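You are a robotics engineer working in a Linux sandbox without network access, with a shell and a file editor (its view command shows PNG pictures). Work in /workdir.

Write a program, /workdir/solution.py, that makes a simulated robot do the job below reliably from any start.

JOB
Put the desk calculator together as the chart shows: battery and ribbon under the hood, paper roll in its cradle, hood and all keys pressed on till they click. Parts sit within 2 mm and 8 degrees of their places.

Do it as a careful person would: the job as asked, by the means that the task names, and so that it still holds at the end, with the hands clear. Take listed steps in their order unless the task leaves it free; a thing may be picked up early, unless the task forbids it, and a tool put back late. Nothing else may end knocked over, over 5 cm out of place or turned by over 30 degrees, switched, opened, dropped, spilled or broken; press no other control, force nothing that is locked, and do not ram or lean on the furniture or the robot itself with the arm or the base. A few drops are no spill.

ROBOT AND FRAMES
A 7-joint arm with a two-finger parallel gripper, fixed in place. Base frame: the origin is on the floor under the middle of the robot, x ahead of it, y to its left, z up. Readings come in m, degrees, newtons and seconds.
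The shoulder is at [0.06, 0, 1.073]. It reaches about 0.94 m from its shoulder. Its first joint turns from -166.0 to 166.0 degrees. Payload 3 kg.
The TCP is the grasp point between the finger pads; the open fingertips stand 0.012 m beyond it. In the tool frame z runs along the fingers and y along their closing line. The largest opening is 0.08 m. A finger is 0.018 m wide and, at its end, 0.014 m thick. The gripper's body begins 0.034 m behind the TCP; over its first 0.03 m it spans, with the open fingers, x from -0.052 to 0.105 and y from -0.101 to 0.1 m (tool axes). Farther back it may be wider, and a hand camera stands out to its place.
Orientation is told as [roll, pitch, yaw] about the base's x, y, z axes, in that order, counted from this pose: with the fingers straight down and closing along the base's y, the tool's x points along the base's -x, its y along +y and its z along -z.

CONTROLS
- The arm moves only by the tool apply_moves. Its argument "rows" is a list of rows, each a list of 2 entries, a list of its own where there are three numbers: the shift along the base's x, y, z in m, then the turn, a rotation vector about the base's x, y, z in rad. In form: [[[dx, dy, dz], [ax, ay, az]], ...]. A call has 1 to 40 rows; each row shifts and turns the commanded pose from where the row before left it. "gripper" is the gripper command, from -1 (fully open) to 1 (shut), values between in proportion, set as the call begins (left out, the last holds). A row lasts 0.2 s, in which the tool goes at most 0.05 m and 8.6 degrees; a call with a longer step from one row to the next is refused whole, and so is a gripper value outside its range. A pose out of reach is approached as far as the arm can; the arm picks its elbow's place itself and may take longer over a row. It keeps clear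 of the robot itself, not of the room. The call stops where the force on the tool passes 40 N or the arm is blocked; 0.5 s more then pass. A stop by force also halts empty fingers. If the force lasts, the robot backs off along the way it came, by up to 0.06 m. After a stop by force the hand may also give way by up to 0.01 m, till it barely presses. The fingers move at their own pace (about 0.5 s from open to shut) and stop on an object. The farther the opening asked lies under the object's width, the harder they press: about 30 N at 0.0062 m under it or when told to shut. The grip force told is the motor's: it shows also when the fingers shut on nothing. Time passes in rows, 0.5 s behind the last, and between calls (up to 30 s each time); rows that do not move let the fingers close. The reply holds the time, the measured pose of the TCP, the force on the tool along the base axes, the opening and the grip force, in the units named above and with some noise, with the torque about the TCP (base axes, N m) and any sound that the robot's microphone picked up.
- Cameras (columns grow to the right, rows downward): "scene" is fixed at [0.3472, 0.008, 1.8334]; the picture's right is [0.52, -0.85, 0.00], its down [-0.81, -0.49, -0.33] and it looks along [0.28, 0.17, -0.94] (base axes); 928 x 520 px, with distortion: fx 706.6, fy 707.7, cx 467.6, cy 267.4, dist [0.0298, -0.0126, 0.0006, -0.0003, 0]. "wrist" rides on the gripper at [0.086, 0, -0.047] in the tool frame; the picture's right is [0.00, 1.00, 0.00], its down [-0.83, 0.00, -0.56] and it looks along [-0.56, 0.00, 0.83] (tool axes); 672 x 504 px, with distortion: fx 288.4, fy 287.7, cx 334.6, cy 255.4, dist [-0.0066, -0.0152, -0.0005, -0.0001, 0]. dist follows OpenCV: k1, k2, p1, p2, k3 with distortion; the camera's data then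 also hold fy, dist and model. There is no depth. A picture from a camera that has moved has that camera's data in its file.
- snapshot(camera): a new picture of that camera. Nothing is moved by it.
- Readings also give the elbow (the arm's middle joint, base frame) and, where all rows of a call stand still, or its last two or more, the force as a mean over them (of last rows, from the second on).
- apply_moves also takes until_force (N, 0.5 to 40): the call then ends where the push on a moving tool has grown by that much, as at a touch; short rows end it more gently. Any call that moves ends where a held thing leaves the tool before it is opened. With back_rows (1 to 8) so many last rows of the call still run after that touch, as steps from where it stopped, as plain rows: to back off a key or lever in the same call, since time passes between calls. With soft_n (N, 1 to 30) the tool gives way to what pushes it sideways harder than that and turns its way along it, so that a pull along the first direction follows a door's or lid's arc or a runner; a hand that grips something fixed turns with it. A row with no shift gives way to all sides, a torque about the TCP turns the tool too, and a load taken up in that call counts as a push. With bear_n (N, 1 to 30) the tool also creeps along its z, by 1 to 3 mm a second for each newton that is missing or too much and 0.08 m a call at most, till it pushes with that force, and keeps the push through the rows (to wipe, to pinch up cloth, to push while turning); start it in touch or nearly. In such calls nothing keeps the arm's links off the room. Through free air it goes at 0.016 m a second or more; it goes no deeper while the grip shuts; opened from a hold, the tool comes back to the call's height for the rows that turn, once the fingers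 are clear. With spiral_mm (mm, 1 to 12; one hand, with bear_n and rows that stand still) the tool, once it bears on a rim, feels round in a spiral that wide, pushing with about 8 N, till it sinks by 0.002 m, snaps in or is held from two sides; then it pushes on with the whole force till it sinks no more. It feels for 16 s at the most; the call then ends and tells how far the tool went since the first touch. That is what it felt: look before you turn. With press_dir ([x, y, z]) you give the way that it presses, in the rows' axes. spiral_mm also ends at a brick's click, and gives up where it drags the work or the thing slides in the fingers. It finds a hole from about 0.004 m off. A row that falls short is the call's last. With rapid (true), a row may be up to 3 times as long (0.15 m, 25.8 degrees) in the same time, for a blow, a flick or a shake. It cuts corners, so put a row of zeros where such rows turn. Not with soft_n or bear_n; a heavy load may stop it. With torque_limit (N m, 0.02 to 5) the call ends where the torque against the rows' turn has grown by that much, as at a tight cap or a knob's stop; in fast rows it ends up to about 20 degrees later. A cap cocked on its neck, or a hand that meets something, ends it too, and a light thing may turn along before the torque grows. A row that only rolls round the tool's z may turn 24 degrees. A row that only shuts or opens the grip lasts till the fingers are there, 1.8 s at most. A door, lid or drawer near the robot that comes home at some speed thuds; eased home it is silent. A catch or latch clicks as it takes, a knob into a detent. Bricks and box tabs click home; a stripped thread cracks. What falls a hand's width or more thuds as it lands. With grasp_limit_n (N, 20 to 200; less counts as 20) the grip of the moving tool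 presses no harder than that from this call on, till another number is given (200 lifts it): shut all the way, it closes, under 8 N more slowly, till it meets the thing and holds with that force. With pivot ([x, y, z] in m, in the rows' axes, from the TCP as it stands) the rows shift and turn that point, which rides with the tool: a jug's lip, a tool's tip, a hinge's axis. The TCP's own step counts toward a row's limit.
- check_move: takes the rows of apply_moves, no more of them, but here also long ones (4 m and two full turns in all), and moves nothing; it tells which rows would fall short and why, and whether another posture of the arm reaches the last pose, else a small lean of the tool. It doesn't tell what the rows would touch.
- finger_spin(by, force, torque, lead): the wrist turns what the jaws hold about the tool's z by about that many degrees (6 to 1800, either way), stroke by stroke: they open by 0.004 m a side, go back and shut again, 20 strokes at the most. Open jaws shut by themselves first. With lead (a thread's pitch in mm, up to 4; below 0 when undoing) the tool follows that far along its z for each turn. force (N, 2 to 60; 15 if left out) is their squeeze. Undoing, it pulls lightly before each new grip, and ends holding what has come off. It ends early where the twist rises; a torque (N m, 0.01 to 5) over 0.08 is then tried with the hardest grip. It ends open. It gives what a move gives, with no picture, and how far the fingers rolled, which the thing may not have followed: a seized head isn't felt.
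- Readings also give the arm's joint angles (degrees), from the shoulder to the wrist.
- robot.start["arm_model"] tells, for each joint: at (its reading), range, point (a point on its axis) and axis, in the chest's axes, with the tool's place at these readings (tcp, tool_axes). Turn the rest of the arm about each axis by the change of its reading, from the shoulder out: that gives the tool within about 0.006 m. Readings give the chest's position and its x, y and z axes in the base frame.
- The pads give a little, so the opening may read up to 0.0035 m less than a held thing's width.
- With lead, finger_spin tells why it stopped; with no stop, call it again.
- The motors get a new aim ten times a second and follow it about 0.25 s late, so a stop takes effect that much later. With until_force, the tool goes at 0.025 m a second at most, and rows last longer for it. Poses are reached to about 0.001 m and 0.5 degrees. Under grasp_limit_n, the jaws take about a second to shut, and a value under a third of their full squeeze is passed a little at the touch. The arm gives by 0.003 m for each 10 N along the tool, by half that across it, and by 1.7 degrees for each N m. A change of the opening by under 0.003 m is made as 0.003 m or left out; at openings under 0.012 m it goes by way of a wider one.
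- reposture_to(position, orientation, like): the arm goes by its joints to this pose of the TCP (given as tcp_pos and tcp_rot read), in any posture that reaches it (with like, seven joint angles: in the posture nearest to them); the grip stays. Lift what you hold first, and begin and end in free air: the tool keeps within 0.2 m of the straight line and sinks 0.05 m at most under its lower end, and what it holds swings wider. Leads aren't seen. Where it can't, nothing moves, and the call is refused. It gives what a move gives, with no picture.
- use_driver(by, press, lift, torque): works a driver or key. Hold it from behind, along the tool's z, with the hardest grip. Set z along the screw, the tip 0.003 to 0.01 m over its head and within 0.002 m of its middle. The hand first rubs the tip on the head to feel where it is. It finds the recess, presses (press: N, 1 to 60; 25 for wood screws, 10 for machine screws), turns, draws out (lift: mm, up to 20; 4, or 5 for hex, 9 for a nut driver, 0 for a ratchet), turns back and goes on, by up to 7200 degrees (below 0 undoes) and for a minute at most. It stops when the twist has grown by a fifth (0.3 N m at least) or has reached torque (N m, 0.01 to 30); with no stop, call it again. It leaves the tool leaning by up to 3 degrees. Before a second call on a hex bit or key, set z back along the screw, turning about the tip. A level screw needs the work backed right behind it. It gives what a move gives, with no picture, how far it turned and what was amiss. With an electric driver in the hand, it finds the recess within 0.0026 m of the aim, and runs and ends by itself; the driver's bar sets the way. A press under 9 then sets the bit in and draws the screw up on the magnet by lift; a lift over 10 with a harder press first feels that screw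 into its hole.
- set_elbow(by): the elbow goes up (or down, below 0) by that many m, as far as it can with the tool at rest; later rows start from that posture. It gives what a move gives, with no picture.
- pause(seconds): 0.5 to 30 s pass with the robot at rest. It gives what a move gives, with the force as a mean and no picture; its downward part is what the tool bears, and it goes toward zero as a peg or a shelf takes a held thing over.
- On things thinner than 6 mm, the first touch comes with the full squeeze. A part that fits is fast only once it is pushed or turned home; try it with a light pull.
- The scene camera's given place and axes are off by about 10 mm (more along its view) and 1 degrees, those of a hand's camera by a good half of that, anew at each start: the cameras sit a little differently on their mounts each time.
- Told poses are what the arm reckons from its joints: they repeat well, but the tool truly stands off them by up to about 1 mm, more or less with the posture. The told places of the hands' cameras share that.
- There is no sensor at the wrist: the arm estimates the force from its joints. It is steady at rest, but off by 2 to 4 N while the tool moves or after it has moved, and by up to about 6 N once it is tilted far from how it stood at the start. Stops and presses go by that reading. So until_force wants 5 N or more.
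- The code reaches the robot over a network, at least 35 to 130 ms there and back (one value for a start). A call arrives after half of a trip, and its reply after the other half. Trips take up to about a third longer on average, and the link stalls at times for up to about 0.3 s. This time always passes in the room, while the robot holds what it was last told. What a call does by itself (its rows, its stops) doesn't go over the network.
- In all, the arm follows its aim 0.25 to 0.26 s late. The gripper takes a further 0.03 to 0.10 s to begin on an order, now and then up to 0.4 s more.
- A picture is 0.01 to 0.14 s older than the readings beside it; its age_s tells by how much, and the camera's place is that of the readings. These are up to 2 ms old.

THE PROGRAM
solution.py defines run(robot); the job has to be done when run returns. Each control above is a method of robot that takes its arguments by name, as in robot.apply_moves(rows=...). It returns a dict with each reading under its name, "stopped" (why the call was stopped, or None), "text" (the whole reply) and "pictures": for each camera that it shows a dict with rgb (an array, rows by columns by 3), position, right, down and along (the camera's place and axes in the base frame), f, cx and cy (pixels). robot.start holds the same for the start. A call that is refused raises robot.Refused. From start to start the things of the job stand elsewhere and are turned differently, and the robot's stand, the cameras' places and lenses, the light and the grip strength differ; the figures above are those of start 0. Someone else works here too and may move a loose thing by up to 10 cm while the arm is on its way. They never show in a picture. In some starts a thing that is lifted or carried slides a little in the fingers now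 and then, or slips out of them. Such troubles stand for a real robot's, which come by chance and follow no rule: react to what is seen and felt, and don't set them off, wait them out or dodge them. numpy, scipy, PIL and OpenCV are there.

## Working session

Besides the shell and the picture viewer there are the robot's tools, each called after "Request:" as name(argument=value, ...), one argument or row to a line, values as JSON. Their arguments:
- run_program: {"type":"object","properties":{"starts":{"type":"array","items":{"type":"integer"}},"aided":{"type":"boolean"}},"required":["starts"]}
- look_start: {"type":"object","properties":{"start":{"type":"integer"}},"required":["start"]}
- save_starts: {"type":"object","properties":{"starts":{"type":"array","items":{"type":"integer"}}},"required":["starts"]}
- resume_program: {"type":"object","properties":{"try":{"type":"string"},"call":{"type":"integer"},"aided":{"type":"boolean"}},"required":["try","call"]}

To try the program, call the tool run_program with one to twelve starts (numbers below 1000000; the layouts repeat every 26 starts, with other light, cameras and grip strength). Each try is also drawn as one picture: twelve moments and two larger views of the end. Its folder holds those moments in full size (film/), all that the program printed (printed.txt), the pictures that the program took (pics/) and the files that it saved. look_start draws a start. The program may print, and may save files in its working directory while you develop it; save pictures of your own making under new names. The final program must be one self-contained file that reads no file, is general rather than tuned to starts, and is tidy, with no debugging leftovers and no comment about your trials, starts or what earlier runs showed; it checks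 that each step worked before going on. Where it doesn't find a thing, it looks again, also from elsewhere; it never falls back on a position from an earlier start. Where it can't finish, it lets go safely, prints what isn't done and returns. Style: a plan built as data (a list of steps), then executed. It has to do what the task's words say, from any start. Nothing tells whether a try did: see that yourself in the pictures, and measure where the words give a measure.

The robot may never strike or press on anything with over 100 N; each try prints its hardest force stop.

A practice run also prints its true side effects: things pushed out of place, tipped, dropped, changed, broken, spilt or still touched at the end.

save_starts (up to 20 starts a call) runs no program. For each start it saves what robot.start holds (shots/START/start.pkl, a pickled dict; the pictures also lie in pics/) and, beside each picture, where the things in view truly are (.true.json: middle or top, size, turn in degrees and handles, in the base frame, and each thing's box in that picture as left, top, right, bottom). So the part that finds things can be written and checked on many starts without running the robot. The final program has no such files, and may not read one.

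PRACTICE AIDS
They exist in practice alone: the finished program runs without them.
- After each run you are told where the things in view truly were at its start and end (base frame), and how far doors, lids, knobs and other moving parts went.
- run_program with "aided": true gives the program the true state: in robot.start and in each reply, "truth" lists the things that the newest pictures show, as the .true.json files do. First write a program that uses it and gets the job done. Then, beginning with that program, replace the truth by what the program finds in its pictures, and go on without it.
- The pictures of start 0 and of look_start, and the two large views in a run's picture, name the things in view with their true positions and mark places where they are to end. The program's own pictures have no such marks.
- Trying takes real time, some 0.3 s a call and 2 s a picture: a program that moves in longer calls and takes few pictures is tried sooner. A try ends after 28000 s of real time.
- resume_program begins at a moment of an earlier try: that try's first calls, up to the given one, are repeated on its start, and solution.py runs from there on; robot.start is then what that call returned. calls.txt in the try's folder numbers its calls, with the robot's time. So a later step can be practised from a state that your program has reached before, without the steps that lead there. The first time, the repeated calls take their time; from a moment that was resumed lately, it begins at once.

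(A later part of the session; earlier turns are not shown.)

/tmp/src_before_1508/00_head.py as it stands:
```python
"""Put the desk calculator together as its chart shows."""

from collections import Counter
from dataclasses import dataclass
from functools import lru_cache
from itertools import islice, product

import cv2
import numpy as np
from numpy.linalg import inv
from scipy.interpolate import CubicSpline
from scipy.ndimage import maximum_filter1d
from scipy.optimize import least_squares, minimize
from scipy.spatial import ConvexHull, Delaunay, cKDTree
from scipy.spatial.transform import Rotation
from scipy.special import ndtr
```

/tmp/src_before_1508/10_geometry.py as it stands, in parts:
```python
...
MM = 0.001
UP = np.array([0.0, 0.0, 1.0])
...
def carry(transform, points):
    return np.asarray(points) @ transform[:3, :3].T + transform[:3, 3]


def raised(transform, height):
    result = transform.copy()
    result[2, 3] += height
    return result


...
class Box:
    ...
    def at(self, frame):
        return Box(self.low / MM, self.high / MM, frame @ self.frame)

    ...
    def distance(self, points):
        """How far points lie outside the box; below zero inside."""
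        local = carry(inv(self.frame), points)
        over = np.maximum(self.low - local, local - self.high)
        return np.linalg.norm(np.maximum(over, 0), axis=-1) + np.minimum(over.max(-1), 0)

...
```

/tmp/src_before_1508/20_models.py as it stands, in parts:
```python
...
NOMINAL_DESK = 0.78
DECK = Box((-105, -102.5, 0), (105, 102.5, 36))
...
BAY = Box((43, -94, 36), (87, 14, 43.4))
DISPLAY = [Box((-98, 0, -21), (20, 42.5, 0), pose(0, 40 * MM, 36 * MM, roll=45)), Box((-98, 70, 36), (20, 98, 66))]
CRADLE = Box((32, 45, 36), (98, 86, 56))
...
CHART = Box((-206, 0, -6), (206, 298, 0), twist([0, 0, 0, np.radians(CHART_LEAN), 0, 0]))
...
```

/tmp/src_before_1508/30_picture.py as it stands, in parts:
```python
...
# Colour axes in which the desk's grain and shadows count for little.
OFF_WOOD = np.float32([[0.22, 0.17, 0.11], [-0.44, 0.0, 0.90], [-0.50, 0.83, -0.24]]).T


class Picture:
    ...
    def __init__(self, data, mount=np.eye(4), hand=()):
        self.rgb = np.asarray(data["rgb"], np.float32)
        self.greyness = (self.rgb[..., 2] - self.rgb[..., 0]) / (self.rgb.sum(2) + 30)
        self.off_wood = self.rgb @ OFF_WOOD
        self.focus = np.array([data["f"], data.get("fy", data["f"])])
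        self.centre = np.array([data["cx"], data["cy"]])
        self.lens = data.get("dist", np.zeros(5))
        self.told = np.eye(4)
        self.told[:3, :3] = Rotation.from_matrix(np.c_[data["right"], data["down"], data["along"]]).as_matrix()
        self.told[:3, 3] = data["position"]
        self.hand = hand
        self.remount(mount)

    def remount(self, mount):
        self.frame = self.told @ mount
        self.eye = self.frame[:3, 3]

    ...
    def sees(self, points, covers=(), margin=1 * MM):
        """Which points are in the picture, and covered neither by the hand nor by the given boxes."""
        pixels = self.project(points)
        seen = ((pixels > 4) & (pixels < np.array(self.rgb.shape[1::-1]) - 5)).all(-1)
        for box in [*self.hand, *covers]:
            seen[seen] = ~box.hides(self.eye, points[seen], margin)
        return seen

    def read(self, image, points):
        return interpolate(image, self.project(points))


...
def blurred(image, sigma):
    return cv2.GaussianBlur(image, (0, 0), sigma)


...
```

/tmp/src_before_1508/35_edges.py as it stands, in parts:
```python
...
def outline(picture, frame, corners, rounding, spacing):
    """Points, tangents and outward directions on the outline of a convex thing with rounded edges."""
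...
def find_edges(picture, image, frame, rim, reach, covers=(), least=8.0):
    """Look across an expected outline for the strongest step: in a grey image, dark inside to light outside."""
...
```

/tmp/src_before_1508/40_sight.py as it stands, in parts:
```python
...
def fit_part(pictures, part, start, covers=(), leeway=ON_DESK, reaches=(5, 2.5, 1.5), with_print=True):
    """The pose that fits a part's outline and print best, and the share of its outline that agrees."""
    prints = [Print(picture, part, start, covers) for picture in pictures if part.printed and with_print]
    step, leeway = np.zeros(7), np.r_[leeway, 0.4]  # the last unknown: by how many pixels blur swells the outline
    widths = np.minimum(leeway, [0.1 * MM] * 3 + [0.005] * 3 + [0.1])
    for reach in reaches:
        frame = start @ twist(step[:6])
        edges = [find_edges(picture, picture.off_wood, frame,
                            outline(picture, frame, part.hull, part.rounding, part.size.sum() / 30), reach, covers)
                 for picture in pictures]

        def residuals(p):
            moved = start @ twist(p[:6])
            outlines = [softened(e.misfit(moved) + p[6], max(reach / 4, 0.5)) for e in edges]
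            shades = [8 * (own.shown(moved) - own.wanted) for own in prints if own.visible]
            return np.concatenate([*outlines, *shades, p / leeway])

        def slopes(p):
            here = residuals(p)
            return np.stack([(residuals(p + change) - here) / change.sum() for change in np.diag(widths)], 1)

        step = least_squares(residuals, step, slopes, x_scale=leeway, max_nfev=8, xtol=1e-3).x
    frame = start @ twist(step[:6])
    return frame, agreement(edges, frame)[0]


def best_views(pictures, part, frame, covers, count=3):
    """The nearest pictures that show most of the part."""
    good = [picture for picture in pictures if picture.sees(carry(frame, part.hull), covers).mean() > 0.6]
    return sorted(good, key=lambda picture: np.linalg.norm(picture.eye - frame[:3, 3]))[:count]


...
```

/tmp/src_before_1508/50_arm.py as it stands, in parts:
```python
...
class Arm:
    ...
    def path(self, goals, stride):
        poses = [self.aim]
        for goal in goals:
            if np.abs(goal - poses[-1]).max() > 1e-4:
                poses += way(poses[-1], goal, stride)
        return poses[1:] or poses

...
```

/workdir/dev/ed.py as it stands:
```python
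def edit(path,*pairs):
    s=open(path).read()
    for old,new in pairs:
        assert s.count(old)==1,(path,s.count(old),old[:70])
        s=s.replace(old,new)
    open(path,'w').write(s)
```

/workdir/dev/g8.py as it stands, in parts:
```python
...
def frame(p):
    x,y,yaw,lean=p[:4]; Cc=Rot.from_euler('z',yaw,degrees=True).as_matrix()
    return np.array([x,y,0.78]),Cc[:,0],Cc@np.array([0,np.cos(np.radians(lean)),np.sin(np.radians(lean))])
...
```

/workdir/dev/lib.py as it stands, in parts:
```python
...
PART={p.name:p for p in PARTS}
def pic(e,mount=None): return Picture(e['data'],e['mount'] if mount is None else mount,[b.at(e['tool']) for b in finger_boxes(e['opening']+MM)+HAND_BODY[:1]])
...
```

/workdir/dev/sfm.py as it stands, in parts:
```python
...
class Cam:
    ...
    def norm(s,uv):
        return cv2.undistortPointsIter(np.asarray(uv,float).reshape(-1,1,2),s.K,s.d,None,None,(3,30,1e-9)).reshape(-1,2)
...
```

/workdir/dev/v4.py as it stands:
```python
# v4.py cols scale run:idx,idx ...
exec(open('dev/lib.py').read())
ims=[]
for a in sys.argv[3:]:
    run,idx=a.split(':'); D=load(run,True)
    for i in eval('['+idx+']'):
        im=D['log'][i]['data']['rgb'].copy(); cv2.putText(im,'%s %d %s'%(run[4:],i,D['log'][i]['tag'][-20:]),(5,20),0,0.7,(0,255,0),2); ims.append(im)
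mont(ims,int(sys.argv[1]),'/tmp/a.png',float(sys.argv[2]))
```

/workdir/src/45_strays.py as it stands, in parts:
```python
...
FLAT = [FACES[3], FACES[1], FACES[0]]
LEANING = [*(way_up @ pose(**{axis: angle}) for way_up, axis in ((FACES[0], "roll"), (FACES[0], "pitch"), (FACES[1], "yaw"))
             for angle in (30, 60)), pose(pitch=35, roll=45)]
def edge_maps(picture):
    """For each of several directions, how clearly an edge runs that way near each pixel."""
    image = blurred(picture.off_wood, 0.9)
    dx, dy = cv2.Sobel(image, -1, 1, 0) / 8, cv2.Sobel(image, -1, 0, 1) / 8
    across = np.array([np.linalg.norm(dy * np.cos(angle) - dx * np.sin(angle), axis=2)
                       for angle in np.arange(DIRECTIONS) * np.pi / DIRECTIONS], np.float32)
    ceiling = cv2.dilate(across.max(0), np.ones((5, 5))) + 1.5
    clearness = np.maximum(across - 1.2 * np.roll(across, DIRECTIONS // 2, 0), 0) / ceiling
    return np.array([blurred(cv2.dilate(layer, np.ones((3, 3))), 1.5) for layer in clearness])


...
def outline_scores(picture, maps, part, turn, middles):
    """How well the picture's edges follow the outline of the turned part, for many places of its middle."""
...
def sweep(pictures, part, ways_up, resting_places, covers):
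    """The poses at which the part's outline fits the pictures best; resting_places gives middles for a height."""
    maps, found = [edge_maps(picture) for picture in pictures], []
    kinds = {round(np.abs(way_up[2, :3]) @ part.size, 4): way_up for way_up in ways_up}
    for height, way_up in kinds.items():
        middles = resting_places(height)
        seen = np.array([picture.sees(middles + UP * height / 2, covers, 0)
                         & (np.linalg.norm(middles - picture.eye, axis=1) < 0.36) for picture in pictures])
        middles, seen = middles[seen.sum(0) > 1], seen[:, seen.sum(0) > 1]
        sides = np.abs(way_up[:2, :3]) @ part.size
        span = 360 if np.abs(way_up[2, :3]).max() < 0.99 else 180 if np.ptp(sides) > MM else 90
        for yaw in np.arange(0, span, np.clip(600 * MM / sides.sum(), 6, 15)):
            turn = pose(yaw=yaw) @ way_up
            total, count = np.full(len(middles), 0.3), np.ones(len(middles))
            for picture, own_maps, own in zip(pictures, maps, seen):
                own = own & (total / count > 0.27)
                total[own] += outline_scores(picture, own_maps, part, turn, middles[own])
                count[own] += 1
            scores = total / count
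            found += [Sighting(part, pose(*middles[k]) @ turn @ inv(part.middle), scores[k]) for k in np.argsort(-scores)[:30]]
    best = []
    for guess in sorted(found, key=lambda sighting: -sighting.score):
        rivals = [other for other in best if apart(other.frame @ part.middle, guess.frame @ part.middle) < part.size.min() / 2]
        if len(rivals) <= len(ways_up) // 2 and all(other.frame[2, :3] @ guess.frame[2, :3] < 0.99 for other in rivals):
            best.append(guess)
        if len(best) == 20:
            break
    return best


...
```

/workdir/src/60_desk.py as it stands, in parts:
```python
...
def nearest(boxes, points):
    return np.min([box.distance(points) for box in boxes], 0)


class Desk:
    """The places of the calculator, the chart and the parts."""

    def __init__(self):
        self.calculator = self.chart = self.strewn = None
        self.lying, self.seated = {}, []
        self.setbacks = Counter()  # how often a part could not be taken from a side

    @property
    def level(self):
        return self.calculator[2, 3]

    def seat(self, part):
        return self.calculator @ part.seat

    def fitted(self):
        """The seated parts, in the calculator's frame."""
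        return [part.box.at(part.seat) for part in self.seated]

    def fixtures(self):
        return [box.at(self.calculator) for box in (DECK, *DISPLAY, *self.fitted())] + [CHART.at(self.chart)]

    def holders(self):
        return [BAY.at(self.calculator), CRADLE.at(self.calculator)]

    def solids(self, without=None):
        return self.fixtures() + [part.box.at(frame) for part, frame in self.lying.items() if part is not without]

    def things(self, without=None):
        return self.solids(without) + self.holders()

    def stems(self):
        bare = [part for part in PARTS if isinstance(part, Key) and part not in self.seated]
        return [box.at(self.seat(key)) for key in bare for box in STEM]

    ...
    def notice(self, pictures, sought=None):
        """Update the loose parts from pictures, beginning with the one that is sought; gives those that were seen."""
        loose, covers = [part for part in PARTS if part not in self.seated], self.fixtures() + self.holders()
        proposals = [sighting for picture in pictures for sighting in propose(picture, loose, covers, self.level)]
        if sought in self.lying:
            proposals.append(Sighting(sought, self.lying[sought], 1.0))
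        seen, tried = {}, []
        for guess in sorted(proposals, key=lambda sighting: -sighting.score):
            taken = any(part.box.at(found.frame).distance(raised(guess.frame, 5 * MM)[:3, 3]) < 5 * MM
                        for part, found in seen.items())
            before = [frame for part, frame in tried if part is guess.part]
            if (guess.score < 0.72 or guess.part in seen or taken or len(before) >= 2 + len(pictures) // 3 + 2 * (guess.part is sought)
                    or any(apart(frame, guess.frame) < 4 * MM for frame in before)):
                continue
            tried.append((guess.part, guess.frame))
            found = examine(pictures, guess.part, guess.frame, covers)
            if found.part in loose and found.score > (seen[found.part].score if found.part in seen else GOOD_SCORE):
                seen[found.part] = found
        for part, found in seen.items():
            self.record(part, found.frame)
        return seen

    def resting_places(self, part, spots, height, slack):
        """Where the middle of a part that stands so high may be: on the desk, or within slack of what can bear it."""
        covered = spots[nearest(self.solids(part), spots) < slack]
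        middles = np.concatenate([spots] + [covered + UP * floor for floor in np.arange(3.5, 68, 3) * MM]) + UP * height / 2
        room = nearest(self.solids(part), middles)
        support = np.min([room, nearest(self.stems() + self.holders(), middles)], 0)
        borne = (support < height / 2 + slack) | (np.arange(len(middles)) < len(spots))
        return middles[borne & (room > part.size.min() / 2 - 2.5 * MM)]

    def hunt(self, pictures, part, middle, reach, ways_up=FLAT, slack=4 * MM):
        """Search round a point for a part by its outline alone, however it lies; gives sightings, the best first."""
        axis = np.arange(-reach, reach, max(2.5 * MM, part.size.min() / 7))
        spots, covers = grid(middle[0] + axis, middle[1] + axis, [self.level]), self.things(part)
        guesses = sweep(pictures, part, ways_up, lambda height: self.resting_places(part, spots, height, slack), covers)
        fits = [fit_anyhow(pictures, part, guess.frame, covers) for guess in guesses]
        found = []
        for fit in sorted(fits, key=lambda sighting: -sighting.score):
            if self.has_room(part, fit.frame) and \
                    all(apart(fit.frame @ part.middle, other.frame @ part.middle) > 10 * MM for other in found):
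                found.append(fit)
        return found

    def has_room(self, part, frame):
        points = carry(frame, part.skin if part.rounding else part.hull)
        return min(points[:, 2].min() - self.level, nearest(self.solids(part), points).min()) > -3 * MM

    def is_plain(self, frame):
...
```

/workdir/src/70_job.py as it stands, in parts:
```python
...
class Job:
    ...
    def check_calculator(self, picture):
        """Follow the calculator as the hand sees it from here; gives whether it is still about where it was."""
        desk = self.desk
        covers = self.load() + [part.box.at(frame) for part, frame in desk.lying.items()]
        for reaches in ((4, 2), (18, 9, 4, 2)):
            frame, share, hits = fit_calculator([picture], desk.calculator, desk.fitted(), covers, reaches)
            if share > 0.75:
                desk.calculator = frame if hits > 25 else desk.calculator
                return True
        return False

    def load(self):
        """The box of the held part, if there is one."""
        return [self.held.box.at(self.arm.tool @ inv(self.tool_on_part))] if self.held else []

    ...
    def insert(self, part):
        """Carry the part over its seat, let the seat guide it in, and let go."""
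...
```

```bash
cd /workdir && cp -r src /tmp/src_before_ctx5 && python3 - <<'EOF'
import sys; sys.path.insert(0,'dev')
from ed import edit
edit('src/30_picture.py',
('''        self.greyness = (self.rgb[..., 2] - self.rgb[..., 0]) / (self.rgb.sum(2) + 30)
        self.off_wood = self.rgb @ OFF_WOOD
''',''),
('''    def remount(self, mount):''','''    @property
    def greyness(self):
        return (self.rgb[..., 2] - self.rgb[..., 0]) / (self.rgb.sum(2) + 30)

    def remount(self, mount):'''),
('''OFF_WOOD = np.float32([[0.22, 0.17, 0.11], [-0.44, 0.0, 0.90], [-0.50, 0.83, -0.24]]).T
''','''OFF_WOOD = np.float32([[0.22, 0.17, 0.11], [-0.44, 0.0, 0.90], [-0.50, 0.83, -0.24]]).T
OFF_PLASTIC = np.float32(0.7 * np.eye(3))
'''))
edit('src/40_sight.py',
('''    widths = np.minimum(leeway, [0.1 * MM] * 3 + [0.005] * 3 + [0.1])
''','''    widths = np.minimum(leeway, [0.1 * MM] * 3 + [0.005] * 3 + [0.1])
    colours = OFF_WOOD if carry(start, part.hull)[:, 2].min() < NOMINAL_DESK + 0.02 else OFF_PLASTIC
    images = [cv2.transform(picture.rgb, colours.T) for picture in pictures]
'''),
('''        edges = [find_edges(picture, picture.off_wood, frame,
                            outline(picture, frame, part.hull, part.rounding, part.size.sum() / 30), reach, covers)
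                 for picture in pictures]
''','''        edges = [find_edges(picture, image, frame,
                            outline(picture, frame, part.hull, part.rounding, part.size.sum() / 30), reach, covers)
                 for picture, image in zip(pictures, images)]
'''))
edit('src/45_strays.py',
('image = blurred(picture.off_wood, 0.9)','image = blurred(picture.rgb @ OFF_WOOD, 0.9)'),
('''    return np.array([blurred(cv2.dilate(layer, np.ones((3, 3))), 1.5) for layer in clearness])''',
 '''    return np.float16([blurred(cv2.dilate(layer, np.ones((3, 3))), 1.5) for layer in clearness])'''),
('''                own = own & (total / count > 0.27)
                total[own] += outline_scores(picture, own_maps, part, turn, middles[own])
                count[own] += 1
''','''                hopeful = np.flatnonzero(own & (total / count > 0.27))
                for batch in np.array_split(hopeful, len(hopeful) // 4000 + 1):
                    total[batch] += outline_scores(picture, own_maps, part, turn, middles[batch])
                count[hopeful] += 1
'''))
edit('src/60_desk.py',
('''    def fixtures(self):
        return [box.at(self.calculator) for box in (DECK, *DISPLAY, *self.fitted())] + [CHART.at(self.chart)]

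    def holders(self):
        return [BAY.at(self.calculator), CRADLE.at(self.calculator)]

    def solids(self, without=None):
        return self.fixtures() + [part.box.at(frame) for part, frame in self.lying.items() if part is not without]

    def things(self, without=None):
        return self.solids(without) + self.holders()
''','''    def body(self):
        return [box.at(self.calculator) for box in (DECK, *DISPLAY, *self.fitted())]

    def holders(self):
        return [BAY.at(self.calculator), CRADLE.at(self.calculator)]

    def fixtures(self):
        return self.body() + self.holders() + [CHART.at(self.chart)]

    def loose(self, without=None):
        return [part.box.at(frame) for part, frame in self.lying.items() if part is not without]

    def things(self, without=None):
        return self.fixtures() + self.loose(without)
'''),
('''self.fixtures() + self.holders()
        proposals''','''self.fixtures()
        proposals'''),
('''        covered = spots[nearest(self.solids(part), spots) < slack]
        middles = np.concatenate([spots] + [covered + UP * floor for floor in np.arange(3.5, 68, 3) * MM]) + UP * height / 2
        room = nearest(self.solids(part), middles)
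        support = np.min([room, nearest(self.stems() + self.holders(), middles)], 0)
        borne = (support < height / 2 + slack) | (np.arange(len(middles)) < len(spots))
        return middles[borne & (room > part.size.min() / 2 - 2.5 * MM)]
''','''        solids = self.body() + self.loose(part)
        covered = spots[nearest(solids, spots) < slack]
        above = np.concatenate([covered + UP * floor for floor in np.arange(3.5, 68, 3) * MM]) + UP * height / 2
        borne = nearest(solids + self.holders() + self.stems(), above) < height / 2 + slack
        middles = np.r_[spots + UP * height / 2, above[borne]]
        return middles[nearest(solids + [CHART.at(self.chart)], middles) > part.size.min() / 2 - 2.5 * MM]
'''),
('if self.has_room(part, fit.frame) and','if self.can_rest(part, fit.frame) and'),
('''    def has_room(self, part, frame):
        points = carry(frame, part.skin if part.rounding else part.hull)
        return min(points[:, 2].min() - self.level, nearest(self.solids(part), points).min()) > -3 * MM
''','''    def can_rest(self, part, frame):
        """Whether a part in this pose touches something that can bear it, and reaches into nothing."""
        points = carry(frame, part.skin if part.rounding else part.hull)
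        gap = min(points[:, 2].min() - self.level, nearest(self.body() + self.loose(part), points).min())
        return (min(gap, CHART.at(self.chart).distance(points).min()) > -3 * MM
                and min(gap, nearest(self.holders() + self.stems(), points).min()) < 3 * MM)
'''),
('''    return np.min([box.distance(points) for box in boxes], 0)''','''    return reduce(np.minimum, (box.distance(points) for box in boxes))'''))
edit('src/00_head.py',('from functools import lru_cache','from functools import lru_cache, reduce'))
edit('src/70_job.py',('covers = self.load() + [part.box.at(frame) for part, frame in desk.lying.items()]','covers = self.load() + desk.loose()'))
EOF
grep -n "off_wood\|solids\|has_room" src/*.py
cat > dev/bench.py <<'EOF'
import os
os.environ['OMP_NUM_THREADS']='1'; os.environ['OPENBLAS_NUM_THREADS']='1'
exec(open('dev/lib.py').read())
import warnings; warnings.simplefilter('ignore')
from multiprocessing import Pool
cv2.setNumThreads(1)
C=pickle.load(open(sys.argv[1],'rb'))
def setup(c):
    E=c['E']
    for e in E: e['data']['rgb']=cv2.imdecode(e['jpg'],1)
    pics=[pic(e) for e in E]
    for e in E: del e['data']['rgb']
    d=Desk(); d.calculator=E[0]['calc']; d.chart=c['chart']; d.seated=[PART[n] for n in E[0]['seated']]
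    p=PART[c['name']]; d.lying={PART[n]:f for n,f in E[0]['lying'].items() if n!=p.name}
    mid=np.mean([e['tool'][:3,3] for e in E],0)
    if c['kind']=='study' and p.name in E[0]['lying']: mid=(E[0]['lying'][p.name]@p.middle)[:3,3]
    return d,p,pics,mid
def one(k):
    c=C[k]; d,p,pics,mid=setup(c); t=time.time()
    r=d.hunt(pics,p,mid,0.17) if c['kind']=='find' else d.hunt(pics,p,mid,0.025,FLAT+LEANING,np.inf)
    T=c['truth'] and np.array(c['truth']['centre'])
    def dist(s): return 999 if T is None else np.linalg.norm((s.frame@p.middle)[:3,3]-T)*1e3
    loc=lambda x:'(%.0f %.0f %.0f)'%tuple(carry(inv(d.calculator),x)*1e3)
    return '%3d %s %3d %-5s %-3s truth %-16s tilt %3s aim %-16s %4.0fs '%(k,c['run'][4:],c['i'],c['kind'],p.name,T is not None and loc(T),c['truth'] and c['truth']['tilt'],loc(mid),time.time()-t)+' '.join('%.2f/%s'%(s.score,'%.1f'%dist(s) if dist(s)<15 else loc((s.frame@p.middle)[:3,3])) for s in r[:3 if c['kind']=='find' else 1])
if __name__=='__main__':
    ks=[k for k,c in enumerate(C) if eval(sys.argv[2])]
    with Pool(2) as P:
        for line in P.imap(one,ks): print(line,flush=True)
EOF
python3 dev/bench.py /tmp/bench_028.pkl "c['kind']=='find'" | tee /tmp/find1.txt
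```

```text
src/60_desk.py:157:        solids = self.body() + self.loose(part)
src/60_desk.py:158:        covered = spots[nearest(solids, spots) < slack]
src/60_desk.py:160:        borne = nearest(solids + self.holders() + self.stems(), above) < height / 2 + slack
src/60_desk.py:162:        return middles[nearest(solids + [CHART.at(self.chart)], middles) > part.size.min() / 2 - 2.5 * MM]
  0 start41  62 find  0   truth False            tilt None aim (-49 -80 170)      14s 0.90/(5 -94 46) 0.85/(-42 102 76) 0.80/(-28 107 89)
  4 start41  95 find  C   truth (-340 74 6)      tilt   0 aim (-30 -13 170)       6s 0.52/(-172 -113 19) 0.47/(8 105 75) 0.37/(-70 -50 62)
  8 start41 111 find  C   truth (-340 74 6)      tilt   0 aim (-10 154 210)       6s 0.55/(-55 -43 60) 0.40/(5 -44 60) 0.40/(11 9 46)
 12 start41 148 find  ST  truth (352 -79 10)     tilt  90 aim (307 -86 171)       4s 1.00/(279 37 9) 0.93/(293 -9 9) 0.80/0.9
 16 start41 179 find  8   truth (1 1 63)         tilt   0 aim (-63 4 170)         5s 0.54/7.3 0.38/(-73 -50 62) 0.00/(4 -25 62)
 20 start41 202 find  4   truth (-25 -19 50)     tilt  53 aim (-85 -25 170)       5s 0.61/2.0 0.00/(-53 -53 62) 0.00/(-81 -54 61)
 23 start41 225 find  3   truth (-184 -116 7)    tilt   0 aim (-36 -57 170)       5s 0.87/(-129 -88 8) 0.42/(-71 -53 64) 0.00/(-54 -54 62)
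 27 start42  53 find  hood truth False            tilt None aim (353 56 171)        5s 0.76/(380 90 13) 0.61/(287 208 28) 0.54/(380 106 13)
 29 start42  62 find  hood truth False            tilt None aim (353 56 171)        5s 0.79/(379 90 14) 0.57/(287 208 29) 0.53/(380 111 14)
 31 start42  71 find  hood truth False            tilt None aim (353 56 171)        5s 0.74/(379 90 13) 0.61/(287 208 28) 0.53/(379 111 13)
 33 start42  80 find  hood truth False            tilt None aim (353 55 171)        5s 0.78/(380 90 13) 0.60/(287 207 28) 0.54/(380 111 13)
 35 start42 161 find  4   truth (-40 -21 47)     tilt 111 aim (-76 -24 170)       5s 0.96/1.3 0.00/(-51 -53 62) 0.00/(-79 -52 62)
 39 start42 188 find  6   truth (27 -33 43)      tilt   0 aim (-36 -22 170)       5s 0.88/1.2 0.55/(-71 -53 62) 0.00/(-52 -52 62)
 42 start42 209 find  3   truth (-117 -41 8)     tilt   0 aim (-54 -49 170)       5s 0.00/(-25 -81 62) 0.00/(-54 -53 62) 0.00/(-80 -54 62)
 47 start43  88 find  ST  truth (50 -49 70)      tilt   0 aim (-8 -21 170)        6s 0.87/0.6 0.52/(-8 102 78) 0.29/(3 -77 63)
 50 start43 114 find  8   truth (35 31 44)       tilt 180 aim (-45 5 170)         5s 0.81/1.1 0.00/(2 -25 61) 0.00/(-26 3 62)
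 67 start43 249 find  8   truth (35 31 44)       tilt 180 aim (165 119 170)       4s 0.63/(32 15 69) 0.56/(325 150 6) 0.46/(310 144 9)
 71 start44  53 find  0   truth False            tilt None aim (-66 -81 170)      14s 0.94/(-6 -97 44) 0.59/(-109 98 90) 0.55/(-194 -157 7)
 74 start44  90 find  ST  truth (60 -4 68)       tilt   0 aim (-1 -26 169)        6s 0.93/2.1 0.59/(9 102 75) 0.39/(-74 -53 60)
 77 start44 123 find  6   truth (24 -21 44)      tilt  90 aim (-24 -25 170)       5s 0.83/1.9 0.53/(6 106 72) 0.00/(1 -25 62)
 81 start44 149 find  3   truth (-128 -39 8)     tilt  90 aim (-32 -49 170)       5s 0.89/1.9 0.40/(-24 -8 60) 0.00/(2 -26 62)
 84 start44 170 find  5   truth (-104 -12 42)    tilt   0 aim (-44 -28 170)       5s 0.97/1.6 0.52/(3 106 72) 0.00/(-25 -26 62)
 87 start47  42 find  1   truth (-116 -36 8)     tilt   0 aim (-57 -64 170)       7s 0.57/(-10 103 77) 0.40/(-43 103 77) 0.27/(-156 -121 22)
 95 start47 116 find  00  truth False            tilt None aim (-25 -81 170)       6s 0.89/(-89 -69 62) 0.63/(-5 102 77) 0.61/(16 98 79)
 98 start47 146 find  ST  truth (51 -25 70)      tilt   0 aim (-11 -25 170)       6s 0.87/1.4 0.49/(-17 1 61) 0.00/(-24 -80 62)
101 start47 187 find  6   truth (-59 -35 53)     tilt 116 aim (-21 -24 170)       5s 0.52/2.2 0.00/(2 -26 62) 0.00/(4 -52 62)
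106 start47 225 find  5   truth (-117 -82 8)     tilt   0 aim (-71 -42 170)       5s 0.47/(-54 0 64) 0.34/(-2 -26 64) 0.00/(-54 -53 62)
110 start48  50 find  1   truth (-202 -101 9)    tilt  90 aim (-88 -53 170)       7s 0.95/(-146 -42 7) 0.91/0.9 0.47/(-25 103 74)
113 start48  77 find  ADD truth (-54 -60 62)     tilt   0 aim (16 -67 170)       16s 0.96/0.6 0.62/(-9 109 88) 0.62/(23 94 91)
116 start48 121 find  8   truth (-2 7 63)        tilt   0 aim (-63 3 170)         5s 0.89/0.6 0.00/(-26 2 62) 0.00/(4 -25 62)
119 start48 142 find  4   truth (-6 -50 62)      tilt   0 aim (-66 -31 170)       6s 0.96/0.7 0.59/(12 102 77) 0.53/(-73 -53 61)
122 start48 163 find  6   truth (23 -52 46)      tilt  90 aim (-44 -24 170)       6s 0.88/1.1 0.50/(-72 -54 60) 0.50/(15 105 76)
127 start48 192 find  3   truth (-86 -37 62)     tilt   0 aim (-25 -53 170)       6s 0.88/0.9 0.44/(-26 0 63) 0.41/(-54 -0 63)
132 start49  62 find  2   truth (2 -49 48)       tilt 115 aim (-65 -53 170)       8s 0.99/1.3 0.64/(27 55 49) 0.53/(2 103 73)
136 start49  86 find  0   truth False            tilt None aim (-90 -79 170)      14s 0.93/(-26 -100 43) 0.62/(-31 26 46) 0.56/(-74 29 44)
139 start49 126 find  ST  truth (76 -9 69)       tilt   0 aim (16 -22 170)        6s 0.98/1.4 0.30/(1 -79 64) 0.00/(-24 -82 62)
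142 start49 154 find  8   truth (-12 2 62)       tilt   0 aim (-77 5 170)         5s 0.46/(-73 -52 64) 0.00/(3 -25 62) 0.00/2.6
147 start49 174 find  8   truth (-12 2 62)       tilt   0 aim (-6 152 205)        5s 1.00/1.7 0.51/(7 -16 63) 0.47/13.3
150 start49 190 find  4   truth (-17 -39 45)     tilt  90 aim (-78 -25 170)       5s 0.94/1.1 0.00/(-10 2 62) 0.00/(2 -25 62)
154 start50  74 find  7   truth (-136 46 9)      tilt  90 aim (-89 9 170)         6s 0.90/1.3 0.39/(-7 3 64) 0.00/(-81 -53 62)
158 start50 100 find  8   truth (23 -41 43)      tilt   0 aim (-34 -9 170)        6s 0.86/2.0 0.42/(1 -76 65) 0.00/(3 -25 62)
163 start50 122 find  4   truth (-18 -59 52)     tilt 129 aim (-85 -26 170)       5s 0.46/(-88 -54 64) 0.40/(-82 -79 64) 0.20/(-142 -40 20)
172 start50 180 find  4   truth (-18 -59 52)     tilt 129 aim (210 166 230)       5s 0.60/(37 98 68) 0.52/(100 65 75) 0.52/(334 144 9)
177 start50 202 find  6   truth (64 -2 68)       tilt   0 aim (1 -18 170)         7s 1.00/1.3 0.92/(22 -41 43) 0.46/(-16 -58 53)
```

```bash
cd /workdir && python3 - <<'EOF'
import sys; sys.path.insert(0,'dev')
from ed import edit
edit('src/40_sight.py',
('''    good = [picture for picture in pictures if picture.sees(carry(frame, part.hull), covers).mean() > 0.6]
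''','''    corners = carry(raised(frame, 2 * MM), part.hull)
    good = [picture for picture in pictures if picture.sees(corners, covers).mean() > 0.6]
'''))
EOF
python3 dev/bench.py /tmp/bench_028.pkl "c['kind']=='find'" > /tmp/find2.txt; diff <(cut -c1-75,82- /tmp/find1.txt) <(cut -c1-75,82- /tmp/find2.txt) | grep '^>' | cut -c1-170
```

```text
>   0 start41  62 find  0   truth False            tilt None aim (-49 -80 170 16s 0.90/(5 -94 46) 0.85/(-42 102 76) 0.80/(-28 107 89)
>   4 start41  95 find  C   truth (-340 74 6)      tilt   0 aim (-30 -13 170) 8s 0.55/(-54 -53 61) 0.52/(-172 -113 19) 0.47/(8 105 75)
>   8 start41 111 find  C   truth (-340 74 6)      tilt   0 aim (-10 154 210) 7s 0.55/(-55 -43 60) 0.45/(66 10 73) 0.40/(5 -44 60)
>  12 start41 148 find  ST  truth (352 -79 10)     tilt  90 aim (307 -86 171) 5s 1.00/(279 37 9) 0.93/(293 -9 9) 0.80/0.9
>  16 start41 179 find  8   truth (1 1 63)         tilt   0 aim (-63 4 170)   8s 0.95/0.8 0.41/(-81 3 61) 0.38/(-73 -50 62)
>  20 start41 202 find  4   truth (-25 -19 50)     tilt  53 aim (-85 -25 170) 8s 0.61/2.0 0.58/(-53 -79 60) 0.50/(-80 -53 62)
>  23 start41 225 find  3   truth (-184 -116 7)    tilt   0 aim (-36 -57 170) 8s 0.96/(-129 -88 7) 0.44/(-24 -82 61) 0.40/(-80 -52 61)
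>  35 start42 161 find  4   truth (-40 -21 47)     tilt 111 aim (-76 -24 170) 8s 0.96/1.3 0.53/(-53 -53 60) 0.45/(-81 -52 62)
>  39 start42 188 find  6   truth (27 -33 43)      tilt   0 aim (-36 -22 170) 8s 0.88/1.2 0.57/(-53 -53 61) 0.55/(-71 -53 62)
>  42 start42 209 find  3   truth (-117 -41 8)     tilt   0 aim (-54 -49 170) 8s 0.99/1.5 0.55/(-53 -81 61) 0.52/(-28 -81 65)
>  47 start43  88 find  ST  truth (50 -49 70)      tilt   0 aim (-8 -21 170)  8s 0.87/0.6 0.52/(-8 102 78) 0.37/(4 -52 61)
>  50 start43 114 find  8   truth (35 31 44)       tilt 180 aim (-45 5 170)   8s 0.81/1.1 0.48/(2 -75 62) 0.38/(-27 3 63)
>  67 start43 249 find  8   truth (35 31 44)       tilt 180 aim (165 119 170) 5s 0.63/(32 15 69) 0.56/(325 150 6) 0.46/(310 144 9)
>  71 start44  53 find  0   truth False            tilt None aim (-66 -81 170 15s 0.94/(-6 -97 44) 0.59/(-109 98 90) 0.55/(-194 -157 7)
>  74 start44  90 find  ST  truth (60 -4 68)       tilt   0 aim (-1 -26 169)  8s 0.93/2.1 0.59/(9 102 75) 0.45/(4 3 64)
>  77 start44 123 find  6   truth (24 -21 44)      tilt  90 aim (-24 -25 170) 8s 0.83/1.9 0.53/(6 106 72) 0.46/(3 -25 64)
>  81 start44 149 find  3   truth (-128 -39 8)     tilt  90 aim (-32 -49 170) 8s 0.89/1.9 0.49/(2 -52 63) 0.46/(2 -27 64)
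>  84 start44 170 find  5   truth (-104 -12 42)    tilt   0 aim (-44 -28 170) 8s 0.98/1.6 0.52/(3 106 72) 0.50/(-80 -54 61)
>  87 start47  42 find  1   truth (-116 -36 8)     tilt   0 aim (-57 -64 170) 7s 0.57/(-10 103 77) 0.40/(-43 103 77) 0.37/(-64 -129 22)
>  95 start47 116 find  00  truth False            tilt None aim (-25 -81 170  8s 0.89/(-89 -69 62) 0.63/(-5 102 77) 0.61/(16 98 79)
>  98 start47 146 find  ST  truth (51 -25 70)      tilt   0 aim (-11 -25 170) 8s 0.87/1.4 0.55/(-52 -78 60) 0.55/(-24 -80 63)
> 101 start47 187 find  6   truth (-59 -35 53)     tilt 116 aim (-21 -24 170) 8s 0.52/2.2 0.48/(-77 -52 63) 0.46/(-52 -53 61)
> 106 start47 225 find  5   truth (-117 -82 8)     tilt   0 aim (-71 -42 170) 7s 0.59/(-54 -81 61) 0.52/(-54 -53 62) 0.51/(-81 -80 62)
> 110 start48  50 find  1   truth (-202 -101 9)    tilt  90 aim (-88 -53 170) 9s 0.95/(-146 -43 7) 0.91/0.9 0.47/(-25 103 74)
> 113 start48  77 find  ADD truth (-54 -60 62)     tilt   0 aim (16 -67 170) 17s 0.96/0.6 0.62/(-9 109 88) 0.62/(23 94 91)
> 116 start48 121 find  8   truth (-2 7 63)        tilt   0 aim (-63 3 170)   8s 0.89/0.6 0.40/(-55 -52 61) 0.36/(5 -24 61)
> 119 start48 142 find  4   truth (-6 -50 62)      tilt   0 aim (-66 -31 170) 8s 0.96/0.7 0.59/(12 102 77) 0.53/(-73 -53 61)
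> 122 start48 163 find  6   truth (23 -52 46)      tilt  90 aim (-44 -24 170) 8s 0.88/1.1 0.50/(-72 -54 60) 0.50/(15 105 76)
> 127 start48 192 find  3   truth (-86 -37 62)     tilt   0 aim (-25 -53 170) 7s 0.88/0.9 0.47/(-25 -82 62) 0.45/(-53 -53 61)
> 132 start49  62 find  2   truth (2 -49 48)       tilt 115 aim (-65 -53 170) 9s 0.99/1.3 0.64/(27 55 49) 0.53/(2 103 73)
> 139 start49 126 find  ST  truth (76 -9 69)       tilt   0 aim (16 -22 170)  7s 0.98/1.4 0.50/(-52 -55 60) 0.45/(-68 -56 60)
> 142 start49 154 find  8   truth (-12 2 62)       tilt   0 aim (-77 5 170)   8s 0.88/1.5 0.42/(-51 -52 63) 0.42/(-73 -52 64)
> 147 start49 174 find  8   truth (-12 2 62)       tilt   0 aim (-6 152 205)  5s 1.00/(-148 46 19) 0.96/1.7 0.51/(7 -16 63)
> 150 start49 190 find  4   truth (-17 -39 45)     tilt  90 aim (-78 -25 170) 8s 0.94/(-11 3 62) 0.94/1.1 0.52/(-78 -54 61)
> 154 start50  74 find  7   truth (-136 46 9)      tilt  90 aim (-89 9 170)   9s 0.90/1.3 0.39/(-7 3 64) 0.38/(-30 1 66)
> 158 start50 100 find  8   truth (23 -41 43)      tilt   0 aim (-34 -9 170)  8s 0.86/2.0 0.52/(2 -24 64) 0.45/(-25 -81 62)
> 163 start50 122 find  4   truth (-18 -59 52)     tilt 129 aim (-85 -26 170) 8s 0.87/(22 -41 44) 0.47/(-28 -82 62) 0.46/(-88 -54 64)
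> 177 start50 202 find  6   truth (64 -2 68)       tilt   0 aim (1 -18 170)   9s 1.00/1.3 0.92/(22 -41 43) 0.51/(3 -50 64)
```

```bash
cd /workdir && timeout 570 python3 dev/bench.py /tmp/bench_028.pkl "c['kind']=='study' and k%1==0 and c['run'][-2:] in('41','43','49','50')" | tee /tmp/study1.txt | cut -c1-130
```

```text
  1 start41  66 study 0   truth False            tilt None aim (5 -94 46)         11s 0.92/(5 -94 46)
  2 start41  70 study 0   truth False            tilt None aim (5 -94 46)         11s 0.93/(5 -94 46)
  3 start41  75 study 0   truth False            tilt None aim (163 -101 10)      13s 0.90/(163 -100 11)
  5 start41  99 study C   truth (-340 74 6)      tilt   0 aim (-11 153 38)        7s 
  6 start41 103 study C   truth (-340 74 6)      tilt   0 aim (-13 159 33)        7s 
  7 start41 107 study C   truth (-340 74 6)      tilt   0 aim (-8 160 34)         6s 
  9 start41 115 study C   truth (-340 74 6)      tilt   0 aim (-10 152 39)        7s 
 10 start41 119 study C   truth (-340 74 6)      tilt   0 aim (8 -39 72)          5s 0.42/(3 -73 63)
 11 start41 123 study C   truth (-340 74 6)      tilt   0 aim (-47 -43 72)        5s 0.44/(-46 -54 60)
 13 start41 152 study ST  truth (352 -79 10)     tilt  90 aim (352 -79 10)        7s 0.83/0.8
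 14 start41 156 study ST  truth (352 -79 10)     tilt  90 aim (352 -79 10)        7s 0.80/1.1
 15 start41 161 study ST  truth (354 -102 10)    tilt  90 aim (354 -101 10)       7s 0.94/1.0
 17 start41 183 study 8   truth (1 1 63)         tilt   0 aim (-13 154 38)        6s 
 18 start41 187 study 8   truth (1 1 63)         tilt   0 aim (-7 2 63)           5s 0.92/1.0
 19 start41 191 study 8   truth (1 1 63)         tilt   0 aim (0 2 63)            5s 0.94/0.9
 21 start41 206 study 4   truth (-25 -19 50)     tilt  53 aim (-26 -17 52)        6s 0.98/1.1
 22 start41 210 study 4   truth (-25 -19 50)     tilt  53 aim (-25 -18 51)        5s 0.99/1.1
 24 start41 229 study 3   truth (-184 -116 7)    tilt   0 aim (-129 -88 7)        7s 0.89/(-129 -88 8)
 45 start43  30 study ST  truth (191 -114 9)     tilt   0 aim (192 -114 8)        7s 0.79/1.2
 46 start43  34 study 6   truth (276 90 9)       tilt   0 aim (333 88 10)         7s 0.91/(334 89 8)
 48 start43  92 study ST  truth (50 -49 70)      tilt   0 aim (50 -49 70)         5s 0.91/0.8
 49 start43  96 study ST  truth (50 -49 70)      tilt   0 aim (50 -49 70)         4s 0.92/0.9
 51 start43 118 study 8   truth (35 31 44)       tilt 180 aim (34 31 44)          5s 0.68/1.3
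 52 start43 133 study 8   truth (35 31 44)       tilt 180 aim (34 30 44)          5s 0.71/1.2
 53 start43 137 study 8   truth (35 31 44)       tilt 180 aim (181 145 45)        7s 
 54 start43 141 study 8   truth (35 31 44)       tilt 180 aim (-333 131 10)       9s 0.47/(-318 129 11)
 55 start43 156 study 8   truth (35 31 44)       tilt 180 aim (202 156 36)        8s 
 56 start43 160 study 8   truth (35 31 44)       tilt 180 aim (34 30 44)          6s 0.67/1.1
 57 start43 164 study 8   truth (35 31 44)       tilt 180 aim (-318 128 11)      10s 0.52/(-318 131 10)
 58 start43 191 study 8   truth (35 31 44)       tilt 180 aim (34 30 44)          6s 0.71/1.3
 59 start43 195 study 8   truth (35 31 44)       tilt 180 aim (2 -26 51)          7s 0.48/(3 -53 62)
 60 start43 199 study 8   truth (35 31 44)       tilt 180 aim (181 148 43)        9s 
 61 start43 214 study 8   truth (35 31 44)       tilt 180 aim (34 30 44)          6s 0.63/1.3
 62 start43 218 study 8   truth (35 31 44)       tilt 180 aim (202 156 36)        8s 
 63 start43 222 study 8   truth (35 31 44)       tilt 180 aim (-318 128 11)       9s 0.53/(-318 131 9)
 64 start43 237 study 8   truth (35 31 44)       tilt 180 aim (34 30 44)          6s 0.66/1.4
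 65 start43 241 study 8   truth (35 31 44)       tilt 180 aim (182 154 35)        8s 
 66 start43 245 study 8   truth (35 31 44)       tilt 180 aim (175 155 38)        8s 0.44/(180 144 13)
 68 start43 253 study 8   truth (35 31 44)       tilt 180 aim (274 89 8)          8s 0.30/(270 86 23)
 69 start43 257 study 8   truth (35 31 44)       tilt 180 aim (325 150 7)         8s 0.48/(305 153 6)
 70 start43 261 study 8   truth (35 31 44)       tilt 180 aim (310 144 9)        10s 0.47/(304 153 6)
130 start49  22 study roll truth (-302 77 23)     tilt   0 aim (-302 77 24)        9s 0.98/0.7
131 start49  28 study battery truth (202 -112 10)    tilt   0 aim (300 -123 8)       17s 
133 start49  66 study 2   truth (2 -49 48)       tilt 115 aim (3 -49 48)          7s 0.96/1.4
134 start49  70 study 2   truth (2 -49 48)       tilt 115 aim (3 -49 48)          8s 0.95/1.3
135 start49  75 study 2   truth (146 -108 9)     tilt  90 aim (146 -109 9)       10s 0.84/1.2
137 start49  90 study 0   truth False            tilt None aim (-26 -100 43)      14s 0.91/(-26 -100 44)
138 start49  94 study 0   truth False            tilt None aim (-26 -100 43)      14s 0.90/(-26 -100 43)
140 start49 130 study ST  truth (76 -9 69)       tilt   0 aim (77 -9 70)          6s 0.97/1.5
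141 start49 134 study ST  truth (76 -9 69)       tilt   0 aim (77 -10 70)         6s 0.96/1.5
143 start49 158 study 8   truth (-12 2 62)       tilt   0 aim (-13 153 38)        8s 
144 start49 162 study 8   truth (-12 2 62)       tilt   0 aim (-7 160 32)         8s 
145 start49 166 study 8   truth (-12 2 62)       tilt   0 aim (-14 175 63)        7s 
146 start49 170 study 8   truth (-12 2 62)       tilt   0 aim (-6 159 33)         8s 
148 start49 178 study 8   truth (-12 2 62)       tilt   0 aim (-10 151 39)        9s 
149 start49 182 study 8   truth (-12 2 62)       tilt   0 aim (-7 160 32)         8s 
151 start49 194 study 4   truth (-17 -39 45)     tilt  90 aim (-16 -39 46)        7s 0.95/1.1
152 start49 198 study 4   truth (-17 -39 45)     tilt  90 aim (-17 -39 46)        8s 0.93/1.1
153 start49 203 study 4   truth (-155 -33 9)     tilt  90 aim (-154 -33 9)       10s 0.82/1.3
155 start50  78 study 7   truth (-136 46 9)      tilt  90 aim (-137 46 10)        9s 0.83/1.5
156 start50  82 study 7   truth (-136 46 9)      tilt  90 aim (-137 46 10)        9s 0.92/1.4
157 start50  87 study 7   truth (-164 51 9)      tilt  90 aim (-165 52 9)         9s 0.84/1.6
159 start50 104 study 8   truth (23 -41 43)      tilt   0 aim (-10 155 38)        8s 
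160 start50 108 study 8   truth (23 -41 43)      tilt   0 aim (-39 161 31)        8s 
161 start50 112 study 8   truth (23 -41 43)      tilt   0 aim (-9 158 36)         8s 
162 start50 116 study 8   truth (23 -41 43)      tilt   0 aim (-12 160 34)        8s 
164 start50 137 study 4   truth (-18 -59 52)     tilt 129 aim (-112 157 16)       7s 0.45/(-114 183 10)
165 start50 141 study 4   truth (-18 -59 52)     tilt 129 aim (-286 137 7)        9s 0.57/(-298 138 11)
166 start50 145 study 4   truth (-18 -59 52)     tilt 129 aim (-301 138 8)       10s 0.63/(-293 136 10)
167 start50 160 study 4   truth (-18 -59 52)     tilt 129 aim (-112 157 16)       8s 0.45/(-114 180 10)
168 start50 164 study 4   truth (-18 -59 52)     tilt 129 aim (-286 137 7)       10s 0.60/(-300 138 10)
169 start50 168 study 4   truth (-18 -59 52)     tilt 129 aim (232 154 36)        8s 
170 start50 172 study 4   truth (-18 -59 52)     tilt 129 aim (230 157 26)        8s 
171 start50 176 study 4   truth (-18 -59 52)     tilt 129 aim (208 160 32)        8s 
173 start50 184 study 4   truth (-18 -59 52)     tilt 129 aim (89 148 11)         9s 
174 start50 188 study 4   truth (-18 -59 52)     tilt 129 aim (210 145 12)        9s 
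175 start50 192 study 4   truth (-18 -59 52)     tilt 129 aim (212 158 35)        8s 0.49/(193 145 12)
176 start50 196 study 4   truth (-18 -59 52)     tilt 129 aim (211 159 32)        8s 
178 start50 206 study 6   truth (64 -2 68)       tilt   0 aim (22 -41 43)         6s 0.97/(22 -41 43)
179 start50 210 study 6   truth (64 -2 68)       tilt   0 aim (22 -41 43)         6s 0.99/(22 -41 43)
```

```bash
cd /workdir && python3 dev/v4.py 4 0.68 028_start47:42,43,44,45 028_start47:225,226,227,228 028_start41:95,96,97,98
```

```text
(no output)
```

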